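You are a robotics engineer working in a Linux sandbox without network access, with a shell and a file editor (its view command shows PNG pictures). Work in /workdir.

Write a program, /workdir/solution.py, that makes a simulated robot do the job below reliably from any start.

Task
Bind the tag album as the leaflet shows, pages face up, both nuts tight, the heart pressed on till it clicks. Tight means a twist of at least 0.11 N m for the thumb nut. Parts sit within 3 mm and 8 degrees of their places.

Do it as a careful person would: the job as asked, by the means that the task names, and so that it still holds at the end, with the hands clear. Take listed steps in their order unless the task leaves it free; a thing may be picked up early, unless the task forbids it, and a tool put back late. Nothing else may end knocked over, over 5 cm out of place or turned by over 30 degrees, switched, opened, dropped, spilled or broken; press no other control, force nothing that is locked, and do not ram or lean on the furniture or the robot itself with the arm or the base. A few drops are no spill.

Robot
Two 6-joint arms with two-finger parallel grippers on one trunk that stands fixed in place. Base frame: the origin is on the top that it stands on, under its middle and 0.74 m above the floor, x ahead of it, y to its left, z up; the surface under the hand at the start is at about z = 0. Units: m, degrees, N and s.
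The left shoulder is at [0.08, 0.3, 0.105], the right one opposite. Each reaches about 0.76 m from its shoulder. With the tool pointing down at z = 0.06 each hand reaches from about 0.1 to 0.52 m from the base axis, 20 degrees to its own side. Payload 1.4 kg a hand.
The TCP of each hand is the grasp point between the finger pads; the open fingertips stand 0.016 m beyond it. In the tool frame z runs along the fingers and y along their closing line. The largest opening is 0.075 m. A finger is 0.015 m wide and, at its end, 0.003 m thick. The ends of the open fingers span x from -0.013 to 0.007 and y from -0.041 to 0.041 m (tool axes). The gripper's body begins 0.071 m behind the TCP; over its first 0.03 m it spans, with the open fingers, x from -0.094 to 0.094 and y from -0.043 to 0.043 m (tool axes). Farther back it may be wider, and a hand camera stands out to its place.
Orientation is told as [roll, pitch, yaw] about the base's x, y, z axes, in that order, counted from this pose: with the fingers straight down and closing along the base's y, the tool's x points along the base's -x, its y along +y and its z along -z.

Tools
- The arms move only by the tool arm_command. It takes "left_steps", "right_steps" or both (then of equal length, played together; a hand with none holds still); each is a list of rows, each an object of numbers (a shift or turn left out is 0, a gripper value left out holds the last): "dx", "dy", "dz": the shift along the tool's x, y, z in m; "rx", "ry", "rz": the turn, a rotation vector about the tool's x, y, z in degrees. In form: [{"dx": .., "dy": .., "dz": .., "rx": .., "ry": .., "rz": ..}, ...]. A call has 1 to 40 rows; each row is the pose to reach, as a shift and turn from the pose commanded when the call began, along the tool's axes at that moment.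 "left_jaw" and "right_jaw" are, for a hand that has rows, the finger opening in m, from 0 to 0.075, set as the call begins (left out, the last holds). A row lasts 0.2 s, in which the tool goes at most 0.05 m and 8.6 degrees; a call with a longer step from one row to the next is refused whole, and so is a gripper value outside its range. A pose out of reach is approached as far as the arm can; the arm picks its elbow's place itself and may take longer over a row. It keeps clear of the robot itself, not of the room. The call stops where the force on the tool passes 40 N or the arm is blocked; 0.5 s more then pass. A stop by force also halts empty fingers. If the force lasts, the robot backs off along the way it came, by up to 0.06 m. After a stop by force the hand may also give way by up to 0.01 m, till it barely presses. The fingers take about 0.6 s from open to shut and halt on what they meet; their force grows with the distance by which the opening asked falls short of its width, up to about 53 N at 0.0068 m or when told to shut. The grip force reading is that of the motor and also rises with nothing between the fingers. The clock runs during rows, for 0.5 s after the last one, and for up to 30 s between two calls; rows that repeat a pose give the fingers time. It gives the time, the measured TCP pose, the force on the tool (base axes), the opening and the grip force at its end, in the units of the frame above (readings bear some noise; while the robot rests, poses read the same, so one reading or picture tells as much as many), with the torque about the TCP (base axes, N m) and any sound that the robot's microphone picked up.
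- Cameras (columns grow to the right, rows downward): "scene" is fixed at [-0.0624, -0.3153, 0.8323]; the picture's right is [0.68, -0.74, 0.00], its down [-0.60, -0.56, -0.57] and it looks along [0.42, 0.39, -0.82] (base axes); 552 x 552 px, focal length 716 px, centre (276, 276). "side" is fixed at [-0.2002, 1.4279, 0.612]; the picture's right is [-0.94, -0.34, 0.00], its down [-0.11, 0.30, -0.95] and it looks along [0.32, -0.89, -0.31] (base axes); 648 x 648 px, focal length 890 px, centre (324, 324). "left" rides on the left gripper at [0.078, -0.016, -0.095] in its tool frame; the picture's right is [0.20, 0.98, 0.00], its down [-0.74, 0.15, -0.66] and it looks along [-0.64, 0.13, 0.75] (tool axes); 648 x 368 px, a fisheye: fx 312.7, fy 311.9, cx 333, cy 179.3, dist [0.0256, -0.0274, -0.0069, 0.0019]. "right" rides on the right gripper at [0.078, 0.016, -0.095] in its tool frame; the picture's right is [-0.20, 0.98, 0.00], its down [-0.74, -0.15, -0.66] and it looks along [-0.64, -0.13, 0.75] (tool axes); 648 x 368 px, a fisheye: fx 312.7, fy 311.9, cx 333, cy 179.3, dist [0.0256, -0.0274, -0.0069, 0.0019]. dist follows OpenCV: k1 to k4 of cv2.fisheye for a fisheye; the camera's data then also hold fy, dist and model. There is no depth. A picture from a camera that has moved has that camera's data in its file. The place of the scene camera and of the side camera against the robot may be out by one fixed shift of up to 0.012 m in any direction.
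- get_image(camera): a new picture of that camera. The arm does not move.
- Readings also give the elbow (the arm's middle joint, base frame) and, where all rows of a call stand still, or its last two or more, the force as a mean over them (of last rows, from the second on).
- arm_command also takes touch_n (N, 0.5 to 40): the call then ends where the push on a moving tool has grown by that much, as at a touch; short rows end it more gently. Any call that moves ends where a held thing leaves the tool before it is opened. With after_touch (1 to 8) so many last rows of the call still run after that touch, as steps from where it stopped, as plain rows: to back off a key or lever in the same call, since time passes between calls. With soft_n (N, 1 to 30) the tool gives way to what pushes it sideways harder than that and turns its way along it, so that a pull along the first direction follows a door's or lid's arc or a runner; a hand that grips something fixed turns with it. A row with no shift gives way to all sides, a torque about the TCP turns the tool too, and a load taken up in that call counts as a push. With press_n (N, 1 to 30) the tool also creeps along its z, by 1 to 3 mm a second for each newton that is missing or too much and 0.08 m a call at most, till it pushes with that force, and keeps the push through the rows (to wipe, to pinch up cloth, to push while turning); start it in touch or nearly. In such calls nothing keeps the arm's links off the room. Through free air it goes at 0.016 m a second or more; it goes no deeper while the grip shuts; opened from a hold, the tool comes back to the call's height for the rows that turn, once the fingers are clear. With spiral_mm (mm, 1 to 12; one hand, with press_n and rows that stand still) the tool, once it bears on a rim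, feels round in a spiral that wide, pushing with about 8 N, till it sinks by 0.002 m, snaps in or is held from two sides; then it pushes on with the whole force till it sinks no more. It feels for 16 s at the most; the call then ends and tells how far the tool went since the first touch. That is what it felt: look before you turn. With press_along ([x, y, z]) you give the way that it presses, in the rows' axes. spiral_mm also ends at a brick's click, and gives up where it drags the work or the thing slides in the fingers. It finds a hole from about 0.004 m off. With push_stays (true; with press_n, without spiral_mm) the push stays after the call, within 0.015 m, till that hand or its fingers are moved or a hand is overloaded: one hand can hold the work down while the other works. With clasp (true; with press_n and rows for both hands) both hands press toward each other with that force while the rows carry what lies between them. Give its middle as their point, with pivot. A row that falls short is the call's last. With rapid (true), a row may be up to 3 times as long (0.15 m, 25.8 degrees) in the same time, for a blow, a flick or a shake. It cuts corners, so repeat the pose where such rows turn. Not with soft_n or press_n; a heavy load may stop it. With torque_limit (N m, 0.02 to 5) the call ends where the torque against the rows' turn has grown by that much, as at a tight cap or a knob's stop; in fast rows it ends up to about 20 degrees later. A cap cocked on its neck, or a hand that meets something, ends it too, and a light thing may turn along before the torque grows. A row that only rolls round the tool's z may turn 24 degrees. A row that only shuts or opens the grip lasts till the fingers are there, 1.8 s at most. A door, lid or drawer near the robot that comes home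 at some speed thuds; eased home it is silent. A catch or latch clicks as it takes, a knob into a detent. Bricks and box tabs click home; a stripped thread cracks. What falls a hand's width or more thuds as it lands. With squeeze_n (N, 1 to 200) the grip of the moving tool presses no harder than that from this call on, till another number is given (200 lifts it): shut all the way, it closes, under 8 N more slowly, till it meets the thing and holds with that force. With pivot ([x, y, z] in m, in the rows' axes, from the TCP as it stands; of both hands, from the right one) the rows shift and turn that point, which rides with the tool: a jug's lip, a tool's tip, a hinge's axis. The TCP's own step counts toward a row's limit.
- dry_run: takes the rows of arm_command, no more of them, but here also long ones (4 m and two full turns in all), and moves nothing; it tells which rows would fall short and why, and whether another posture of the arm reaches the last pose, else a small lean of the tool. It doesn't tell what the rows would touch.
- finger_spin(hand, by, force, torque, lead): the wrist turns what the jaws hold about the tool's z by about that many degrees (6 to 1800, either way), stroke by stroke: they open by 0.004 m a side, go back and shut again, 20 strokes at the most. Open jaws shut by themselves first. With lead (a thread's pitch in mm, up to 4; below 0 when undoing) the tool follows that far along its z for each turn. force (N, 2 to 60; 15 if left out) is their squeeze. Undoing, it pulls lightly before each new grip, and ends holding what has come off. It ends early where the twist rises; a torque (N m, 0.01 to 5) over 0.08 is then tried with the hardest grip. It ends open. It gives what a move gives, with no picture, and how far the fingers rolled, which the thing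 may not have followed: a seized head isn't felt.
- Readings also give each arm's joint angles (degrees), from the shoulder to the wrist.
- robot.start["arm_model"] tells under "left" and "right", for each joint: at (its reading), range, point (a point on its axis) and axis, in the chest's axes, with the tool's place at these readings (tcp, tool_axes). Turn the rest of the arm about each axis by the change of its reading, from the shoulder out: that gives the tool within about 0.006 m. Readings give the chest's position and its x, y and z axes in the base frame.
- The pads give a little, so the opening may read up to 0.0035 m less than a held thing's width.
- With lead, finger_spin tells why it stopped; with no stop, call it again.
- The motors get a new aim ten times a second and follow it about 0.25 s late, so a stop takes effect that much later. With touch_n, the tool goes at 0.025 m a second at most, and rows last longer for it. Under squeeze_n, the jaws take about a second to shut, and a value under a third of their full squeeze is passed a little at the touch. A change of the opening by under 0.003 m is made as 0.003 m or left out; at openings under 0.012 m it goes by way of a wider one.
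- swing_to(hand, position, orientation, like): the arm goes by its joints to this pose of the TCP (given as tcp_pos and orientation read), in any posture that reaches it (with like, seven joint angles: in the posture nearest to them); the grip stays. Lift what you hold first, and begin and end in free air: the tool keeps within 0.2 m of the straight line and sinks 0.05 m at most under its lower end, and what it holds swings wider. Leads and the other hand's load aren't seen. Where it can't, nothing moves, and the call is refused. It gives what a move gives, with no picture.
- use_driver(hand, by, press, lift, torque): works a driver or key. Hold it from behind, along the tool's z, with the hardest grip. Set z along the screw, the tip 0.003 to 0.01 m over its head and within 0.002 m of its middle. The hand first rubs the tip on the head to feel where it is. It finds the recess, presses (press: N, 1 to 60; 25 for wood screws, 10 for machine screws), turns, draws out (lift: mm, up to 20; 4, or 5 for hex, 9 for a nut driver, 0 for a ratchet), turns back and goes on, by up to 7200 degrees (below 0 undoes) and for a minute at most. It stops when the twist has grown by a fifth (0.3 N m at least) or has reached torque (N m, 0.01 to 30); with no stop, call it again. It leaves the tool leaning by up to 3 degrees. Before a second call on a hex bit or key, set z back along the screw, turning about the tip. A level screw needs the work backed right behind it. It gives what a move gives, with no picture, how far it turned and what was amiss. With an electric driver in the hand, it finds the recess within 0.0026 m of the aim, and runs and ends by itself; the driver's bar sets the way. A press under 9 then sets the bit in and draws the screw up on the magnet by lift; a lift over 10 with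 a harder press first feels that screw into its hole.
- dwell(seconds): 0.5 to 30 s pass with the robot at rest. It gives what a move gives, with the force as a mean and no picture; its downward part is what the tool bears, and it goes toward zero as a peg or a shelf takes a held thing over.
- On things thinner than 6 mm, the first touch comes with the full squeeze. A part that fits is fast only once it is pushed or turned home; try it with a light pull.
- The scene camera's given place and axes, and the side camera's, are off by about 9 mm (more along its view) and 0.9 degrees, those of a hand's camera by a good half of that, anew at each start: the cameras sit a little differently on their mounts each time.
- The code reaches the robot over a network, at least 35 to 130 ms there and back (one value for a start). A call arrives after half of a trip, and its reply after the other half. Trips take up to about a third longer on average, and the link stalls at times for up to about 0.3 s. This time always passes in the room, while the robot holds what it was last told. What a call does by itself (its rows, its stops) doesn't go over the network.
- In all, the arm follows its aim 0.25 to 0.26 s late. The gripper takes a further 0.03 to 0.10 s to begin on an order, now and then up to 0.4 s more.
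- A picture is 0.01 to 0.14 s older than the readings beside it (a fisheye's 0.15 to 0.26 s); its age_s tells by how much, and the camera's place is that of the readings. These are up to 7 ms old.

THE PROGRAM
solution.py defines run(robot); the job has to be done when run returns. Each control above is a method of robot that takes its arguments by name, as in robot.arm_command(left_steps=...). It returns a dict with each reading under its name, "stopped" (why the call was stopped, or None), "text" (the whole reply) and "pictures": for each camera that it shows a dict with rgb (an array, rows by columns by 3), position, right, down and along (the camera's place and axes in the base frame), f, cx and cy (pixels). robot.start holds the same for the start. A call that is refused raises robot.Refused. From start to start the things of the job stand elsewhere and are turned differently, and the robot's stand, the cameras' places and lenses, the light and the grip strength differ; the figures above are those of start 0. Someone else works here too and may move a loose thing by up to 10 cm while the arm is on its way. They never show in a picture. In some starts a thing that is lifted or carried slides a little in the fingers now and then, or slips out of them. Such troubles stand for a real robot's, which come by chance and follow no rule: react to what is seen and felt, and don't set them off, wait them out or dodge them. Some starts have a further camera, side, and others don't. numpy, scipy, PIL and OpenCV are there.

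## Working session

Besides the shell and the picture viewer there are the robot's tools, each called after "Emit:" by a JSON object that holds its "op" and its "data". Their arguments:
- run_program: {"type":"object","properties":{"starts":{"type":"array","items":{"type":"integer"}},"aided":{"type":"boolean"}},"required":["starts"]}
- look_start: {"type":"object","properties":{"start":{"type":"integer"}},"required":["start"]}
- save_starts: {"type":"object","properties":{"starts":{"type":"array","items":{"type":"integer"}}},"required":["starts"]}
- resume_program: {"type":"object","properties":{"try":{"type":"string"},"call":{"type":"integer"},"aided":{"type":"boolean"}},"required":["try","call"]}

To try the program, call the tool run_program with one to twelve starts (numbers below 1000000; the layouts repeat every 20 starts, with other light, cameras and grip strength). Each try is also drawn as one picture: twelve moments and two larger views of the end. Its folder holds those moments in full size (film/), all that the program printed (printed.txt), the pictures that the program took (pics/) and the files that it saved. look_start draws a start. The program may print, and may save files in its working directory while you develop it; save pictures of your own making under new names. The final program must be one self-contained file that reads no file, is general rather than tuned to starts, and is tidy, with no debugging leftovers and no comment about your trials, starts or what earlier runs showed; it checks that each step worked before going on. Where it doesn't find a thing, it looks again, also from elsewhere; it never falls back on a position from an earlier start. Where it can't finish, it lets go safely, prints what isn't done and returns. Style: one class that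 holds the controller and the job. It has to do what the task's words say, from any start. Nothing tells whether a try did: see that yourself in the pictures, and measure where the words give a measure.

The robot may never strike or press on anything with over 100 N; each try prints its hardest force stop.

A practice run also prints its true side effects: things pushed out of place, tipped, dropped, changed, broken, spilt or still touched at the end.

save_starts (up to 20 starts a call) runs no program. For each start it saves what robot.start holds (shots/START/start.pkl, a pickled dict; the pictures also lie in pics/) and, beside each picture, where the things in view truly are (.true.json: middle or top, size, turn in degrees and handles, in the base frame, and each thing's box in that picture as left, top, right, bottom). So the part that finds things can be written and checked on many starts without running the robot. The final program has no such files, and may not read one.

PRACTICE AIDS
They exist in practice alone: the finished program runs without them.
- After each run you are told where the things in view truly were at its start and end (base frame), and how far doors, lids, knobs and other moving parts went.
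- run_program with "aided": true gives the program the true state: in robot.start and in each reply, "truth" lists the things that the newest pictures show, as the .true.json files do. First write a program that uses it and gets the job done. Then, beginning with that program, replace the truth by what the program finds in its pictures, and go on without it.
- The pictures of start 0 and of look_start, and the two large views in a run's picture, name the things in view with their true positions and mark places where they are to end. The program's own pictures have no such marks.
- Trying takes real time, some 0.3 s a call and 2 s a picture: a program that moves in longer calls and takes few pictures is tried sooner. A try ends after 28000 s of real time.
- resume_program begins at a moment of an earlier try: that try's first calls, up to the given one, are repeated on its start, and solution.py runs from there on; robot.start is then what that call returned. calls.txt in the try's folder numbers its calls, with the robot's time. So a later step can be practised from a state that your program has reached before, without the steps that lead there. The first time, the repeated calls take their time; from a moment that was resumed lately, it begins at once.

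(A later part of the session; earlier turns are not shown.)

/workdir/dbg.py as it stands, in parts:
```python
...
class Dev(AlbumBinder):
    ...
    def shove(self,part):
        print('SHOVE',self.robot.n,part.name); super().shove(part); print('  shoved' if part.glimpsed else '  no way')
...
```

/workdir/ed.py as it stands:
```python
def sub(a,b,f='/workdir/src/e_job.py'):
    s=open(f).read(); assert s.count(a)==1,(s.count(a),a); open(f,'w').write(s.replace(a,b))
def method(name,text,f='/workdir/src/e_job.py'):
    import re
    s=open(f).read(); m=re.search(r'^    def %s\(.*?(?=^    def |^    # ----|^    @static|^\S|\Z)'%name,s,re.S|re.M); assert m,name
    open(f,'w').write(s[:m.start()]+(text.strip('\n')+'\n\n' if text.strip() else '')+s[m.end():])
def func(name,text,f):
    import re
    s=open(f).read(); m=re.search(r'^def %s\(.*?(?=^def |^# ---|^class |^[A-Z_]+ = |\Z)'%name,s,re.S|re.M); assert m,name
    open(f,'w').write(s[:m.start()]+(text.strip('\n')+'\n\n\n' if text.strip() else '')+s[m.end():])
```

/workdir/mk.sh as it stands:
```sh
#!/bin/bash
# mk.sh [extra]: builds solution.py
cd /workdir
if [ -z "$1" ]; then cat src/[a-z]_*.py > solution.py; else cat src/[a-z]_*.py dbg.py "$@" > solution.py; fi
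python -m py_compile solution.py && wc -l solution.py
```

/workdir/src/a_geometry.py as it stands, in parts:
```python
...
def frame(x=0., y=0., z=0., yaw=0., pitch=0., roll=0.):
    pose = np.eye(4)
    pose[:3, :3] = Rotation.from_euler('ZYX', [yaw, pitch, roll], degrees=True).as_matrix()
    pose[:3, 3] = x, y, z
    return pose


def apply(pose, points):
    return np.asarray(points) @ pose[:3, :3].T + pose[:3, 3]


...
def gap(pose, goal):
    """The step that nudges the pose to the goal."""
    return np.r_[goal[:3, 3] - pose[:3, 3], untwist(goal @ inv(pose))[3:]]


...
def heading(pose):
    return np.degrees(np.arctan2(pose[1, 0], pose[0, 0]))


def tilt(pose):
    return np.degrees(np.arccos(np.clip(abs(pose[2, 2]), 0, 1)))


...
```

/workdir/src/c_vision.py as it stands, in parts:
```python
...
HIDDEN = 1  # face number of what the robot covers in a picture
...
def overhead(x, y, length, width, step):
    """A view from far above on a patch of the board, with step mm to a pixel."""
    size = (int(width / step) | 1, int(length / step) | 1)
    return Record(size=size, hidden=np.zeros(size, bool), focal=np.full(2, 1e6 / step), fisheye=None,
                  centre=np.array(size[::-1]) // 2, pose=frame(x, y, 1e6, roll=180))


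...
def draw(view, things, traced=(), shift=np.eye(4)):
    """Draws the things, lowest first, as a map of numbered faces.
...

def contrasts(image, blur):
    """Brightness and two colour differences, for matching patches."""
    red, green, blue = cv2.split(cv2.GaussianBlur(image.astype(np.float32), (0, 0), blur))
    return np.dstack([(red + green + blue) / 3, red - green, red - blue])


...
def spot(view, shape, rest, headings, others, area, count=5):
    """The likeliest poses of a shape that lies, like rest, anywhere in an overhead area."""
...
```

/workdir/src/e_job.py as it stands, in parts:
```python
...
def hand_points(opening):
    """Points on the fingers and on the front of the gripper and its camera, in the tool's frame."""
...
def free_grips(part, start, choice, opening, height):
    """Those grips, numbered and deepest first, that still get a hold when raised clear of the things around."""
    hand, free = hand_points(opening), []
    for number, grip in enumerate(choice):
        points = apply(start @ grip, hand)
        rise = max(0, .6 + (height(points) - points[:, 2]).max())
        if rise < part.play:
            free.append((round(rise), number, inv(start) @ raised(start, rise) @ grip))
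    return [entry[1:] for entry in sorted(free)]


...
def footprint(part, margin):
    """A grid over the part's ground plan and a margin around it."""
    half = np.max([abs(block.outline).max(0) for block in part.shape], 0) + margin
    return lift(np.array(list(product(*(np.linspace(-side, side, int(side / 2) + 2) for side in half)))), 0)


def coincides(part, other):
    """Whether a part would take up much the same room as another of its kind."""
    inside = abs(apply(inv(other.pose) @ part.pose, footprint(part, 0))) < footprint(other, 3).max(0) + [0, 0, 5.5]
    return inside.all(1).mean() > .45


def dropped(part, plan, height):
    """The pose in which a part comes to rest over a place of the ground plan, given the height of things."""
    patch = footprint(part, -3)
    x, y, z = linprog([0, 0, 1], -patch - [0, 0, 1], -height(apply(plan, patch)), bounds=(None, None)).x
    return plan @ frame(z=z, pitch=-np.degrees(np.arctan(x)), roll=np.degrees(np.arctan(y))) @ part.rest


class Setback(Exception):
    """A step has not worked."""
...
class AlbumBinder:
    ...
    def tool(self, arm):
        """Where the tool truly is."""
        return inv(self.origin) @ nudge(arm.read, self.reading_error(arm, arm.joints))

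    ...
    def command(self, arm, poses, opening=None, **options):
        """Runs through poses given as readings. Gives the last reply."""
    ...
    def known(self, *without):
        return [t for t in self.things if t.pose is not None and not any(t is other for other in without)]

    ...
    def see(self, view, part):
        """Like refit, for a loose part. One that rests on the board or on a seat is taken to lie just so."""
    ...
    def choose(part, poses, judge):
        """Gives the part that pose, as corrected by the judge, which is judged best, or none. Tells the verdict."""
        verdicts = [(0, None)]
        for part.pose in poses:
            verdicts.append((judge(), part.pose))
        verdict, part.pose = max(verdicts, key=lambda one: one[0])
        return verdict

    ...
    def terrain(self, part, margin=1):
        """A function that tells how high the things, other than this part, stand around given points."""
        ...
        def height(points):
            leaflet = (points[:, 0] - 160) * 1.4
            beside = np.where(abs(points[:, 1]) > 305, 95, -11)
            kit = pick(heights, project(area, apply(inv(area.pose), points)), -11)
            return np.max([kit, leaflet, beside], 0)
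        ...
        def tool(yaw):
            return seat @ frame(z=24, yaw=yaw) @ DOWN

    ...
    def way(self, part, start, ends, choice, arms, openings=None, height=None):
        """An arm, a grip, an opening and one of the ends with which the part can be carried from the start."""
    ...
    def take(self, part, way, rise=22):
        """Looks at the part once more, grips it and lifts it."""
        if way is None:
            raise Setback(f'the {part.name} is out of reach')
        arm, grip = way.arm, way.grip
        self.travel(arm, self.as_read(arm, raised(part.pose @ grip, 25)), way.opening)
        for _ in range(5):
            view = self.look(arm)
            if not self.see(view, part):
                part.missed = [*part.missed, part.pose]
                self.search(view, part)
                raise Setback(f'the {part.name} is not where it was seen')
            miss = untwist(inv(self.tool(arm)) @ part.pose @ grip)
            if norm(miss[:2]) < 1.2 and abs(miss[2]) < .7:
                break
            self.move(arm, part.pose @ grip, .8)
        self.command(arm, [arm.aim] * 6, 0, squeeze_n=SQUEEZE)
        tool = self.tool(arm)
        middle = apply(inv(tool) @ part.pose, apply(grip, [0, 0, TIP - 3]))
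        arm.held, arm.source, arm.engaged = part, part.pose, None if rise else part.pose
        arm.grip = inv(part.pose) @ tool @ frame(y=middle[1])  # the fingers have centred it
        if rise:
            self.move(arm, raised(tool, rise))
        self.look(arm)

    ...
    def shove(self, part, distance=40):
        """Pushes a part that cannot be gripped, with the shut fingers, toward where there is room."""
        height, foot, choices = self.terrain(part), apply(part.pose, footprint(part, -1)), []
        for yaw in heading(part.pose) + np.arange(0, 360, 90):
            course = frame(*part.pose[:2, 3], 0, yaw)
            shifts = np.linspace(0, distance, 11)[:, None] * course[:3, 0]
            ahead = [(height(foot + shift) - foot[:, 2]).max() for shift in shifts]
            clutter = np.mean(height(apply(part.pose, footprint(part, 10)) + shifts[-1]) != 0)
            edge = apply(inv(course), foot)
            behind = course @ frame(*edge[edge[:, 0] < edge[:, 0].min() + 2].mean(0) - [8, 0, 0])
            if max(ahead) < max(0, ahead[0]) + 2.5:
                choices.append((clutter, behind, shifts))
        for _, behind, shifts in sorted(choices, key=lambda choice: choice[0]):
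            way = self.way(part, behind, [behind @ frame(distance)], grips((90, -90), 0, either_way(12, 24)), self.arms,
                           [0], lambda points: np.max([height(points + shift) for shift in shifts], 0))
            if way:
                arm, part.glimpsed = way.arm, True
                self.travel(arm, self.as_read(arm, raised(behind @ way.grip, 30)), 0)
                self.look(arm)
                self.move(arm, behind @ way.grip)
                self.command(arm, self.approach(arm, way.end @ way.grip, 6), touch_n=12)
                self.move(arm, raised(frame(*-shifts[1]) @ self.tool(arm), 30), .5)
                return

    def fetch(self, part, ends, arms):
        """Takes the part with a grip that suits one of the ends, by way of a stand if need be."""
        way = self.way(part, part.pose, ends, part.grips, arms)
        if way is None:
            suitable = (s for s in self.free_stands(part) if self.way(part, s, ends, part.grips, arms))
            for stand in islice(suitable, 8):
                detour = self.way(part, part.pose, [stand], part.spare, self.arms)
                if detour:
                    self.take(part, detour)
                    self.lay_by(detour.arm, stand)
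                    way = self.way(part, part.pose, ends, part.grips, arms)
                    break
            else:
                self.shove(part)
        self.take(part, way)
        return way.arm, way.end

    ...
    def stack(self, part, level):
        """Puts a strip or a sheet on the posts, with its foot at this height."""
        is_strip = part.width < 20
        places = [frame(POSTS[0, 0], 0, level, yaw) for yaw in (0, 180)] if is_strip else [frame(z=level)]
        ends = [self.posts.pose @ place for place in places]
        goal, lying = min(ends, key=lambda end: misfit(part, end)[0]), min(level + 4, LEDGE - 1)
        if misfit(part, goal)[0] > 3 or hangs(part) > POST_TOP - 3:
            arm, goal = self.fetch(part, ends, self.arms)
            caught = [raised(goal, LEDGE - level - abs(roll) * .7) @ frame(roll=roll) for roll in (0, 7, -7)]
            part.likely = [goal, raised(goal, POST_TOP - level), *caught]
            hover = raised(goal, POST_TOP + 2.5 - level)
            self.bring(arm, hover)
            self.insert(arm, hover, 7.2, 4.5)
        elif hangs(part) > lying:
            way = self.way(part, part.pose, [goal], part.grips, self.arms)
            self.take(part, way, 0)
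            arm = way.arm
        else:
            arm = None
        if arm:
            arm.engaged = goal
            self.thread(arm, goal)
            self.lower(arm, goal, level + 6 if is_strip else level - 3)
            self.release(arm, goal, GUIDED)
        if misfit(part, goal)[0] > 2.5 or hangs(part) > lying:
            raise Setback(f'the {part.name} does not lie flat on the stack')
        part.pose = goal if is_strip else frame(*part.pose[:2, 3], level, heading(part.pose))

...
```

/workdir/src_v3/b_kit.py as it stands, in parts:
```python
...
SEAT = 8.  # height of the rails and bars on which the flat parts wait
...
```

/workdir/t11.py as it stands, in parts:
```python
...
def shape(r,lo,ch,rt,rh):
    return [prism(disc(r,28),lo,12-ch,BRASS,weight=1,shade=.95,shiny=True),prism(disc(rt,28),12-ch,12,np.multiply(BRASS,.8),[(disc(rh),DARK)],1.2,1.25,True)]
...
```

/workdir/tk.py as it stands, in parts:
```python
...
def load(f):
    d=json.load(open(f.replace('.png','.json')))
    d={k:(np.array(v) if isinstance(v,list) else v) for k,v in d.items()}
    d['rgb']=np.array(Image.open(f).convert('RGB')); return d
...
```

```bash
cd /workdir; cp -r src src_v4; cat ed.py; cat dbg.py; cat ex10.py; cat ex13.py; cat ts.py
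```

```text
def sub(a,b,f='/workdir/src/e_job.py'):
    s=open(f).read(); assert s.count(a)==1,(s.count(a),a); open(f,'w').write(s.replace(a,b))
def method(name,text,f='/workdir/src/e_job.py'):
    import re
    s=open(f).read(); m=re.search(r'^    def %s\(.*?(?=^    def |^    # ----|^    @static|^\S|\Z)'%name,s,re.S|re.M); assert m,name
    open(f,'w').write(s[:m.start()]+(text.strip('\n')+'\n\n' if text.strip() else '')+s[m.end():])
def func(name,text,f):
    import re
    s=open(f).read(); m=re.search(r'^def %s\(.*?(?=^def |^# ---|^class |^[A-Z_]+ = |\Z)'%name,s,re.S|re.M); assert m,name
    open(f,'w').write(s[:m.start()]+(text.strip('\n')+'\n\n\n' if text.strip() else '')+s[m.end():])

# ======== development only
import pickle as _pk, time as _tm, traceback as _tb
np.set_printoptions(precision=2,suppress=True,linewidth=200)
def overlay(rgb,view,things,s=2):
    im=cv2.resize(rgb,None,fx=s,fy=s,interpolation=cv2.INTER_CUBIC)
    d=draw(view,things,things); P=d.edges[:,:3]; seen=inv(view.pose); px=project(view,apply(seen,P)); n,l=normals(view,apply(seen,P),d.edges[:,3:6]@seen[:3,:3].T)
    a,b=pick(d.faces,px-1.6*n,1),pick(d.faces,px+1.6*n,1); ok=((a==d.edges[:,6])!=(b==d.edges[:,6]))&(a!=1)&(b!=1)
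    for u,v in (px[ok]+.5)*s-.5: cv2.circle(im,(int(u*16),int(v*16)),12,(0,255,0),-1,cv2.LINE_AA,4)
    return im
LOG=[]
CALLS=[]
class Spy:
    def __init__(s,r): s.r=r; s.start=r.start; s.Refused=r.Refused; s.n=0; s.pic=None; s.truth=None; s.k=-1; s.t=0
    def __getattr__(s,k):
        f=getattr(s.r,k)
        def g(**kw):
            s.n+=1; o=f(**kw); s.t=o.get('t',s.t); s.last=o; CALLS.append((s.n,k,kw,{a:b for a,b in o.items() if a not in('pictures',)}))
            if k=='get_image': s.k+=1; s.truth=o.get('truth'); s.pic=list(o['pictures'].values())[0]
            elif k!='dry_run' and (o.get('stopped') or k!='arm_command' or 'sound' in o['text'].lower() or 'heard' in o['text'].lower()):
                print('   [%d %s]'%(s.n,k),o.get('stopped'),'|',' / '.join(l for l in o['text'].split('\n') if not l.startswith(('left_','right_','chest','t:')))[:400])
            return o
        return g
_Setback=Setback
class Setback(_Setback):
    def __init__(s,m): super().__init__(m+' [%d]'%len(CALLS))
class Dev(AlbumBinder):
    def look(self,arm,unsure=None):
        pred=self.tool(arm); ok=False
        try:
            v=super().look(arm,unsure); ok=True; return v
        finally:
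            now=self.tool(arm); e=gap(pred,now)
            LOG.append(dict(n=self.robot.n,k=self.robot.k,arm=arm.name,ok=ok,tool=now,pred=pred,mount=arm.mount,read=arm.read,joints=arm.joints,opening=arm.opening,origin=self.origin,
                poses=[t.pose for t in self.things],held=None if not arm.held else [t is arm.held for t in self.things].index(True),grip=arm.grip))
            if VERBOSE: print('  look',self.robot.n,arm.name,ok,'tcp',now[:3,3],'err',e[:3],np.degrees(e[3:]))
    def refit(self,view,part,spread,reaches=(10,6,3,2,2),*a):
        if not VERBOSE:
            r=super().refit(view,part,spread,reaches,*a)
            if r and LOG and LOG[-1]['k']==self.robot.k: LOG[-1]['poses']=[t.pose for t in self.things]
            return r
        shift,(agree,),(visible,)=fit(view,self.known(),[part],part.pose,spread,reaches); share=agree/max(visible,1e-9); before=part.pose
        r=super().refit(view,part,spread,reaches,*a)
        if VERBOSE and (r or len(reaches)!=5): print('    refit %s share %.2f vis %.0f'%(getattr(part,'name','posts'),share,visible),(shift@before)[:3,3],Rotation.from_matrix((shift@before)[:3,:3]).as_euler('ZYX',degrees=True),self.versus(part) if r else '')
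        if LOG and LOG[-1]['k']==self.robot.k: LOG[-1]['poses']=[t.pose for t in self.things]
        return r
    def take(self,part,way,*a):
        if way is None: return super().take(part,way,*a)
        arm,grip=way.arm,way.grip; eu=lambda g:Rotation.from_matrix((g@DOWN)[:3,:3]).as_euler('ZYX',degrees=True).round()
        print('TAKE',self.robot.n,part.name,arm.name,way.opening,grip[:3,3].round(1),eu(grip),a)
        super().take(part,way,*a)
        d=untwist(inv(grip)@arm.grip)
        if norm(d[:3])>2 or norm(d[3:])>.05: print('  held: opening %.1f grip'%arm.opening,arm.grip[:3,3].round(1),eu(arm.grip))
    def stroke(self,arm,nut,seat,headings,*a):
        z=nut.pose[2,3]; r=super().stroke(arm,nut,seat,headings,*a)
        if r: print('  stroke',self.robot.n,arm.name,len(headings),'z %.1f free %.2f'%(z,np.median(arm.free_twists)),np.array(r))
        return r
    def press(self,part,*a):
        print('PRESS',self.robot.n,part.name,misfit(part,a[0])); super().press(part,*a); print('  after',misfit(part,a[0]))
    def lay_by(self,arm,stand):
        print('LAYBY',self.robot.n,arm.held.name,stand[:3,3],heading(stand)); super().lay_by(arm,stand)
    def persist(self,step,part,*d):
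        print('== %s call %d t %.0f'%(part.name,self.robot.n,self.robot.t)); super().persist(step,part,*d)
    def search(self,view,part,*a):
        r=super().search(view,part,*a); print('  search',self.robot.n,part.name,(part.pose[:3,3],round(heading(part.pose)),round(tilt(part.pose@inv(part.rest)))) if r else None)
        if LOG: LOG[-1]['poses']=[t.pose for t in self.things]
        return r
    def shove(self,part):
        print('SHOVE',self.robot.n,part.name); super().shove(part); print('  shoved' if part.glimpsed else '  no way')
    def thread(self,arm,goal):
        n=self.robot.n; super().thread(arm,goal); d=(self.robot.n-n+2)//4
        if d>1: print('  dips',d)
    def versus(self,part):
        T=self.robot.truth
        if not T or not hasattr(part,'name'): return ''
        B=[t for t in self.robot.start['truth'] if 'board' in t['name']]
        if not B: return ''
        mid={'spine strip':2,'front cover':4.5,'thumb nut':6,'heart':2}.get(part.name,3.25)
        c=apply(part.pose,[0,0,mid])+np.r_[np.array(B[0]['centre'][:2])*1000,11]
        d=min((c-np.array(t['centre'])*1000 for t in T),key=norm)
        return 'vs %s'%d if norm(d)<8 else ''
VERBOSE=True
def run(robot):
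    b=Dev(Spy(robot))
    try: main(b)
    except Exception: print(_tb.format_exc())
    finally: _pk.dump(LOG,open('log.pkl','wb')); _pk.dump(CALLS,open('calls.pkl','wb')); _pk.dump({k:v for k,v in b.__dict__.items() if k!='robot'},open('state.pkl','wb')); print('cpu',_tm.process_time(),'t',b.robot.t)
VERBOSE=False
def main(b):
    b.run()
VERBOSE=False
import random as _rd
class Dropper(Dev):
    """practice: drop each part once on its way"""
    done=[]; armed=False
    def bring(self,arm,goal):
        if not any(p is arm.held for p in self.done): self.done.append(arm.held); self.armed=True
        return super().bring(arm,goal)
    def settle(self,arm,rows,*a,**k):
        if self.armed:
            self.armed=False; part=arm.held
            k=int(len(rows)*_rd.uniform(.25,1.0))
            if not self.command(arm,rows[:k])['stopped']:
                self.command(arm,(rows[k:k+2] or rows[-1:]),part.width+5); self.command(arm,[arm.aim]*3,0)
            print('DROP',self.robot.n,part.name,k,len(rows),self.tool(arm)[:3,3])
            raise Setback('dropped on purpose')
        return super().settle(arm,rows,*a,**k)
Dev=Dropper
def main(b):
    _rd.seed(int(abs(b.arms[0].read[0,3]*100)))
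    b.run()
# ts.py RUN part_index n n ...: offline search
from devlib import *
import sys,time,pickle
run=sys.argv[1]; h=int(sys.argv[2]); E={e['n']:e for e in entries(run)}
for n in map(int,sys.argv[3:]):
    e=E[n]; v=getview(run,e); b=things(e); t=b.things[h]; t.pose=None; t0=time.time()
    r=b.search(v,t); P=t.pose
    print(n,r,None if P is None else (P[:3,3].round(1),Rotation.from_matrix((P@inv(t.rest))[:3,:3]).as_euler('ZYX',degrees=True).round(1),round(b.see(v,t),2)),'%.1fs'%(time.time()-t0))
```

```bash
cd /workdir; cat devlib.py; cat > /tmp/e1.py <<'EOF'
from ed import *
func('coincides','',f='/workdir/src/e_job.py')
sub('''def contrasts(image, blur):''','''def doubles(view, things, part):
    """Whether, in a picture, a part would mostly cover one of these things that is of its own kind."""
    drawing = draw(view, things)
    kin = np.array([owner is not None and owner.shape is part.shape for owner in drawing.owners])
    mine = draw(view, [part]).faces > HIDDEN
    return kin[drawing.faces][mine].sum() > .4 * mine.sum()


def contrasts(image, blur):''','/workdir/src/c_vision.py')
method('search','''
    def guesses(self, view, part, masks, height):
        """Poses in which a part may lie, on the board or on other things, where the masks leave the picture free."""
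        camera, poses = view.pose[:3, 3], []
        for pose in spot(view, part.shape, part.rest, part.headings, masks, overhead(0, 0, 380, 620, 1.5)):
            plan = pose @ inv(part.rest)
            for level in (-11, 0, SEAT, 15, 22, 29, 36):
                x, y, _ = plan[:3, 3] + (camera - plan[:3, 3]) * level / (camera[2] - part.shape[-1].high)
                lying = dropped(part, frame(x, y, 0, heading(plan)), height)
                if abs(lying[2, 3] - part.rest[2, 3] - level) < 4.5:
                    poses.append(lying)
                if level == 0 and tilt(lying @ inv(part.rest)) > 2:
                    poses.append(pose)
        return poses

    def search(self, view, part, anywhere=True):
        """Seeks a part in this picture, first on the open board. Tells whether it was found."""
        def judge():
            share = self.see(view, part)
            base = apply(part.pose, footprint(part, -3))
            sunk = np.percentile(height(base) - base[:, 2], 65) > 2.5
            if share < .62 or sunk or part.pose[0, 3] > 156 or doubles(view, self.known(part), part):
                return 0
            return share * .8 ** sum(norm(gap(pose, part.pose)[:3]) < 3 for pose in part.missed)

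        height, verdict, part.glimpsed = self.terrain(part), 0, True
        for masks, likely in ((self.known(part, self.board), part.likely), ([], []))[:1 + anywhere]:
            if verdict < .85:
                best = [] if part.pose is None else [part.pose]
                verdict = self.choose(part, best + likely + self.guesses(view, part, masks, height), judge)
        return verdict > 0
''')
sub('''    hand, free = hand_points(opening), []
''','''    hand, free = np.vstack([hand_points(wide) for wide in np.linspace(opening, min(opening, part.width + 3), 3)]), []
''')
sub('''        tool = self.tool(arm)
        middle = apply(inv(tool)''','''        tool = self.tool(arm)
        if not -6 < arm.opening - part.width < 2:
            part.glimpsed = True
            self.command(arm, [arm.aim] * 4, way.opening)
            raise Setback(f'the fingers have not closed on the {part.name}')
        middle = apply(inv(tool)''')
EOF
python /tmp/e1.py; ./mk.sh ex10.py; python ts.py 039_start12 13 503 506 521 577; python ts.py 039_start10 13 396 436 650; python ts.py 039_start10 15 822 824 827
```

```text
from lib import *
import pickle,json,glob
from PIL import Image
from tk import load
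np.set_printoptions(precision=2,suppress=True,linewidth=200)
exec(open('/workdir/dbg.py').read().split('LOG=[]')[0])
class FakeRobot:
    def __init__(s): s.start=pickle.load(open('/workdir/shots/0/start.pkl','rb'))
def binder(): return AlbumBinder(FakeRobot())
def entries(run):
    L=pickle.load(open(f'/workdir/runs/{run}/log.pkl','rb')); 
    for i,e in enumerate(L): e.setdefault('k',i+1)
    return L
def picfile(run,e):
    return sorted([f for f in glob.glob(f"/workdir/runs/{run}/pics/*.png") if '/000_' not in f],key=lambda f:int(f.split('/')[-1].split('_')[0]))[e['k']]
def getview(run,e):
    p=load(picfile(run,e)); v=make_view(p); v.rgb=p['rgb']; v.pose=e['tool']@e['mount']; hide_hand(v,e['mount'],e['opening']); return v
def things(e):
    b=binder()
    for t,p in zip(b.things,e['poses']): t.pose=p
    return b
def crop(v,X,r=40,out=300,im=None,s=1):
    u,w=np.round(project(v,apply(inv(v.pose),np.array([X],float)))[0]).astype(int)
    im=v.rgb if im is None else im
    P=np.pad(im,((400*s,400*s),(400*s,400*s),(0,0))); u=np.clip(u,-300,900); w=np.clip(w,-300,700)
    return cv2.resize(P[(w-r+400)*s:(w+r+400)*s,(u-r+400)*s:(u+r+400)*s],(out,out),interpolation=cv2.INTER_CUBIC)
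def sheet(ims,cols,f='/workdir/v/a.png'):
    ims=list(ims); ims+=[np.zeros_like(ims[0])]*(-len(ims)%cols)
    Image.fromarray(np.vstack([np.hstack(ims[i:i+cols]) for i in range(0,len(ims),cols)])).save(f)
1638 solution.py
503 True (array([  35.8, -147.8,    0. ]), array([-0., -0.,  0.]), np.float64(0.89)) 0.6s
506 True (array([  35.5, -149. ,    0. ]), array([ 0., -0., -0.]), np.float64(0.95)) 0.6s
521 True (array([  36. , -147.6,    0. ]), array([-0., -0.,  0.]), np.float64(0.92)) 0.6s
577 False None 1.1s
396 True (array([141.3,  39.6,   0. ]), array([ 0., -0., -0.]), np.float64(0.95)) 0.8s
436 True (array([-26.9,  20.7,  36.9]), array([ 0. , -0.1, -0.3]), np.float64(0.78)) 1.2s
650 True (array([-17.4,  39.7,  37.1]), array([ 0. , -0.3, -0.1]), np.float64(0.94)) 1.3s
822 True (array([  6.8, -17.7,   3. ]), array([137.1,   0.3,  -1.3]), np.float64(0.81)) 3.7s
824 True (array([82.7, -0.8, 13.4]), array([132.6,  -0.6,  -4.3]), np.float64(0.7)) 2.9s
827 True (array([-0.9, 15.4,  6.6]), array([-31.7,  -1.9,  -9.8]), np.float64(0.72)) 3.0s
```

```bash
cd /workdir; python - <<'EOF'
import pickle,glob,numpy as np,collections
W=collections.defaultdict(list)
for f in sorted(glob.glob('runs/03[1-9]*/calls.pkl')):
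    try: C=pickle.load(open(f,'rb'))
    except Exception as e: continue
    for n,k,kw,o in C:
        for a in ('left','right'):
            if k=='arm_command' and kw.get(a+'_jaw')==0 and kw.get('squeeze_n')==15:
                w=o[a+'_gripper_width']*1000
                W[int(round(w/4))*4].append(w)
for k in sorted(W): print(k,len(W[k]),np.round(np.percentile(W[k],[0,5,50,95,100]),1))
EOF
```

```text
0 2 [0. 0. 0. 0. 0.]
16 72 [15.  15.1 15.2 15.4 15.6]
20 78 [18.8 18.8 19.1 19.2 19.3]
28 8 [26.8 26.8 26.9 27.1 27.1]
32 1 [32.4 32.4 32.4 32.4 32.4]
52 2 [52.2 52.2 52.4 52.6 52.6]
56 72 [55.1 55.1 55.3 55.7 56.9]
60 1 [61.7 61.7 61.7 61.7 61.7]
```

```bash
cd /workdir; cat raw.py; python raw.py 039_start10 822 824 827 436; grep -n "heart" runs/039_start10/printed.txt | head -30
```

```text
# raw.py RUN n n ...: raw pictures of looks
from devlib import *
import sys
run=sys.argv[1]; E={e['n']:e for e in entries(run)}; o=[]
for n in map(int,sys.argv[2:]):
    c=getview(run,E[n]).rgb.copy(); cv2.putText(c,str(n),(5,20),0,.7,(255,0,0),2); o.append(c)
sheet(o,2)
3:  search 5 heart (array([81.93, 63.76,  5.33]), -135, 0)
114:== heart call 806 t 2058
115:  search 808 heart (array([82.96, 53.64,  5.31]), -144, 0)
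116:TAKE 810 heart left 44 [ 1.9  0.  19.8] [ -0. -13.   0.] ()
117:DROP 820 heart 22 31 [-34.8  -12.11  78.92]
119:  search 822 heart (array([  6.81, -17.72,   3.01]), 136, 1)
120:  search 824 heart (array([82.7 , -0.82, 13.44]), 131, 4)
121:  search 827 heart (array([-1.1 , 15.38,  6.66]), -33, 9)
122:SHOVE 844 heart
124:Setback: the heart is out of reach [844].
125:SHOVE 860 heart
127:Setback: the heart is out of reach [860].
128:SHOVE 876 heart
130:Setback: the heart is out of reach [876].
131:SHOVE 892 heart
133:Setback: the heart is out of reach [892].
134:SHOVE 908 heart
136:Setback: the heart is out of reach [908].
137:SHOVE 924 heart
139:Setback: the heart is out of reach [924].
140:SHOVE 940 heart
142:Setback: the heart is out of reach [940].
143:SHOVE 956 heart
145:Setback: the heart is out of reach [956].
146:SHOVE 972 heart
148:Setback: the heart is out of reach [972].
149:SHOVE 988 heart
151:Setback: the heart is out of reach [988].
152:SHOVE 1004 heart
154:Setback: the heart is out of reach [1004].
```

View /workdir/v/a.png

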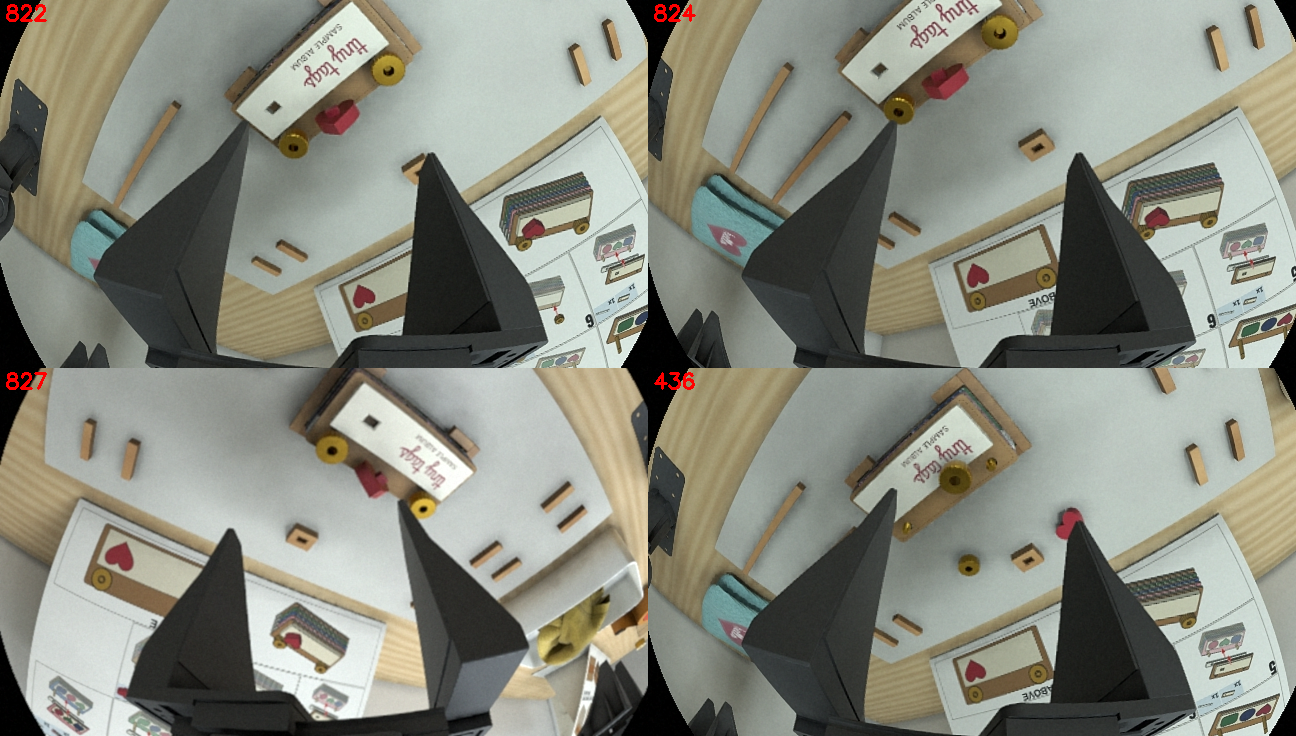

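```bash
cd /workdir; cat > /tmp/e1.py <<'EOF'
from ed import *
sub('''            else:
                self.shove(part)
''','''            else:
                part.missed, part.glimpsed = [*part.missed, part.pose], True
                self.shove(part)
''')
sub('''                arm, part.glimpsed = way.arm, True
''','''                arm = way.arm
''')
sub('''        print('SHOVE',self.robot.n,part.name); super().shove(part); print('  shoved' if part.glimpsed else '  no way')''',
'''        print('SHOVE',self.robot.n,part.name); super().shove(part); print('  after',self.robot.n)''','/workdir/dbg.py')
EOF
python /tmp/e1.py; ./mk.sh ex10.py
```

```text
1639 solution.py
```

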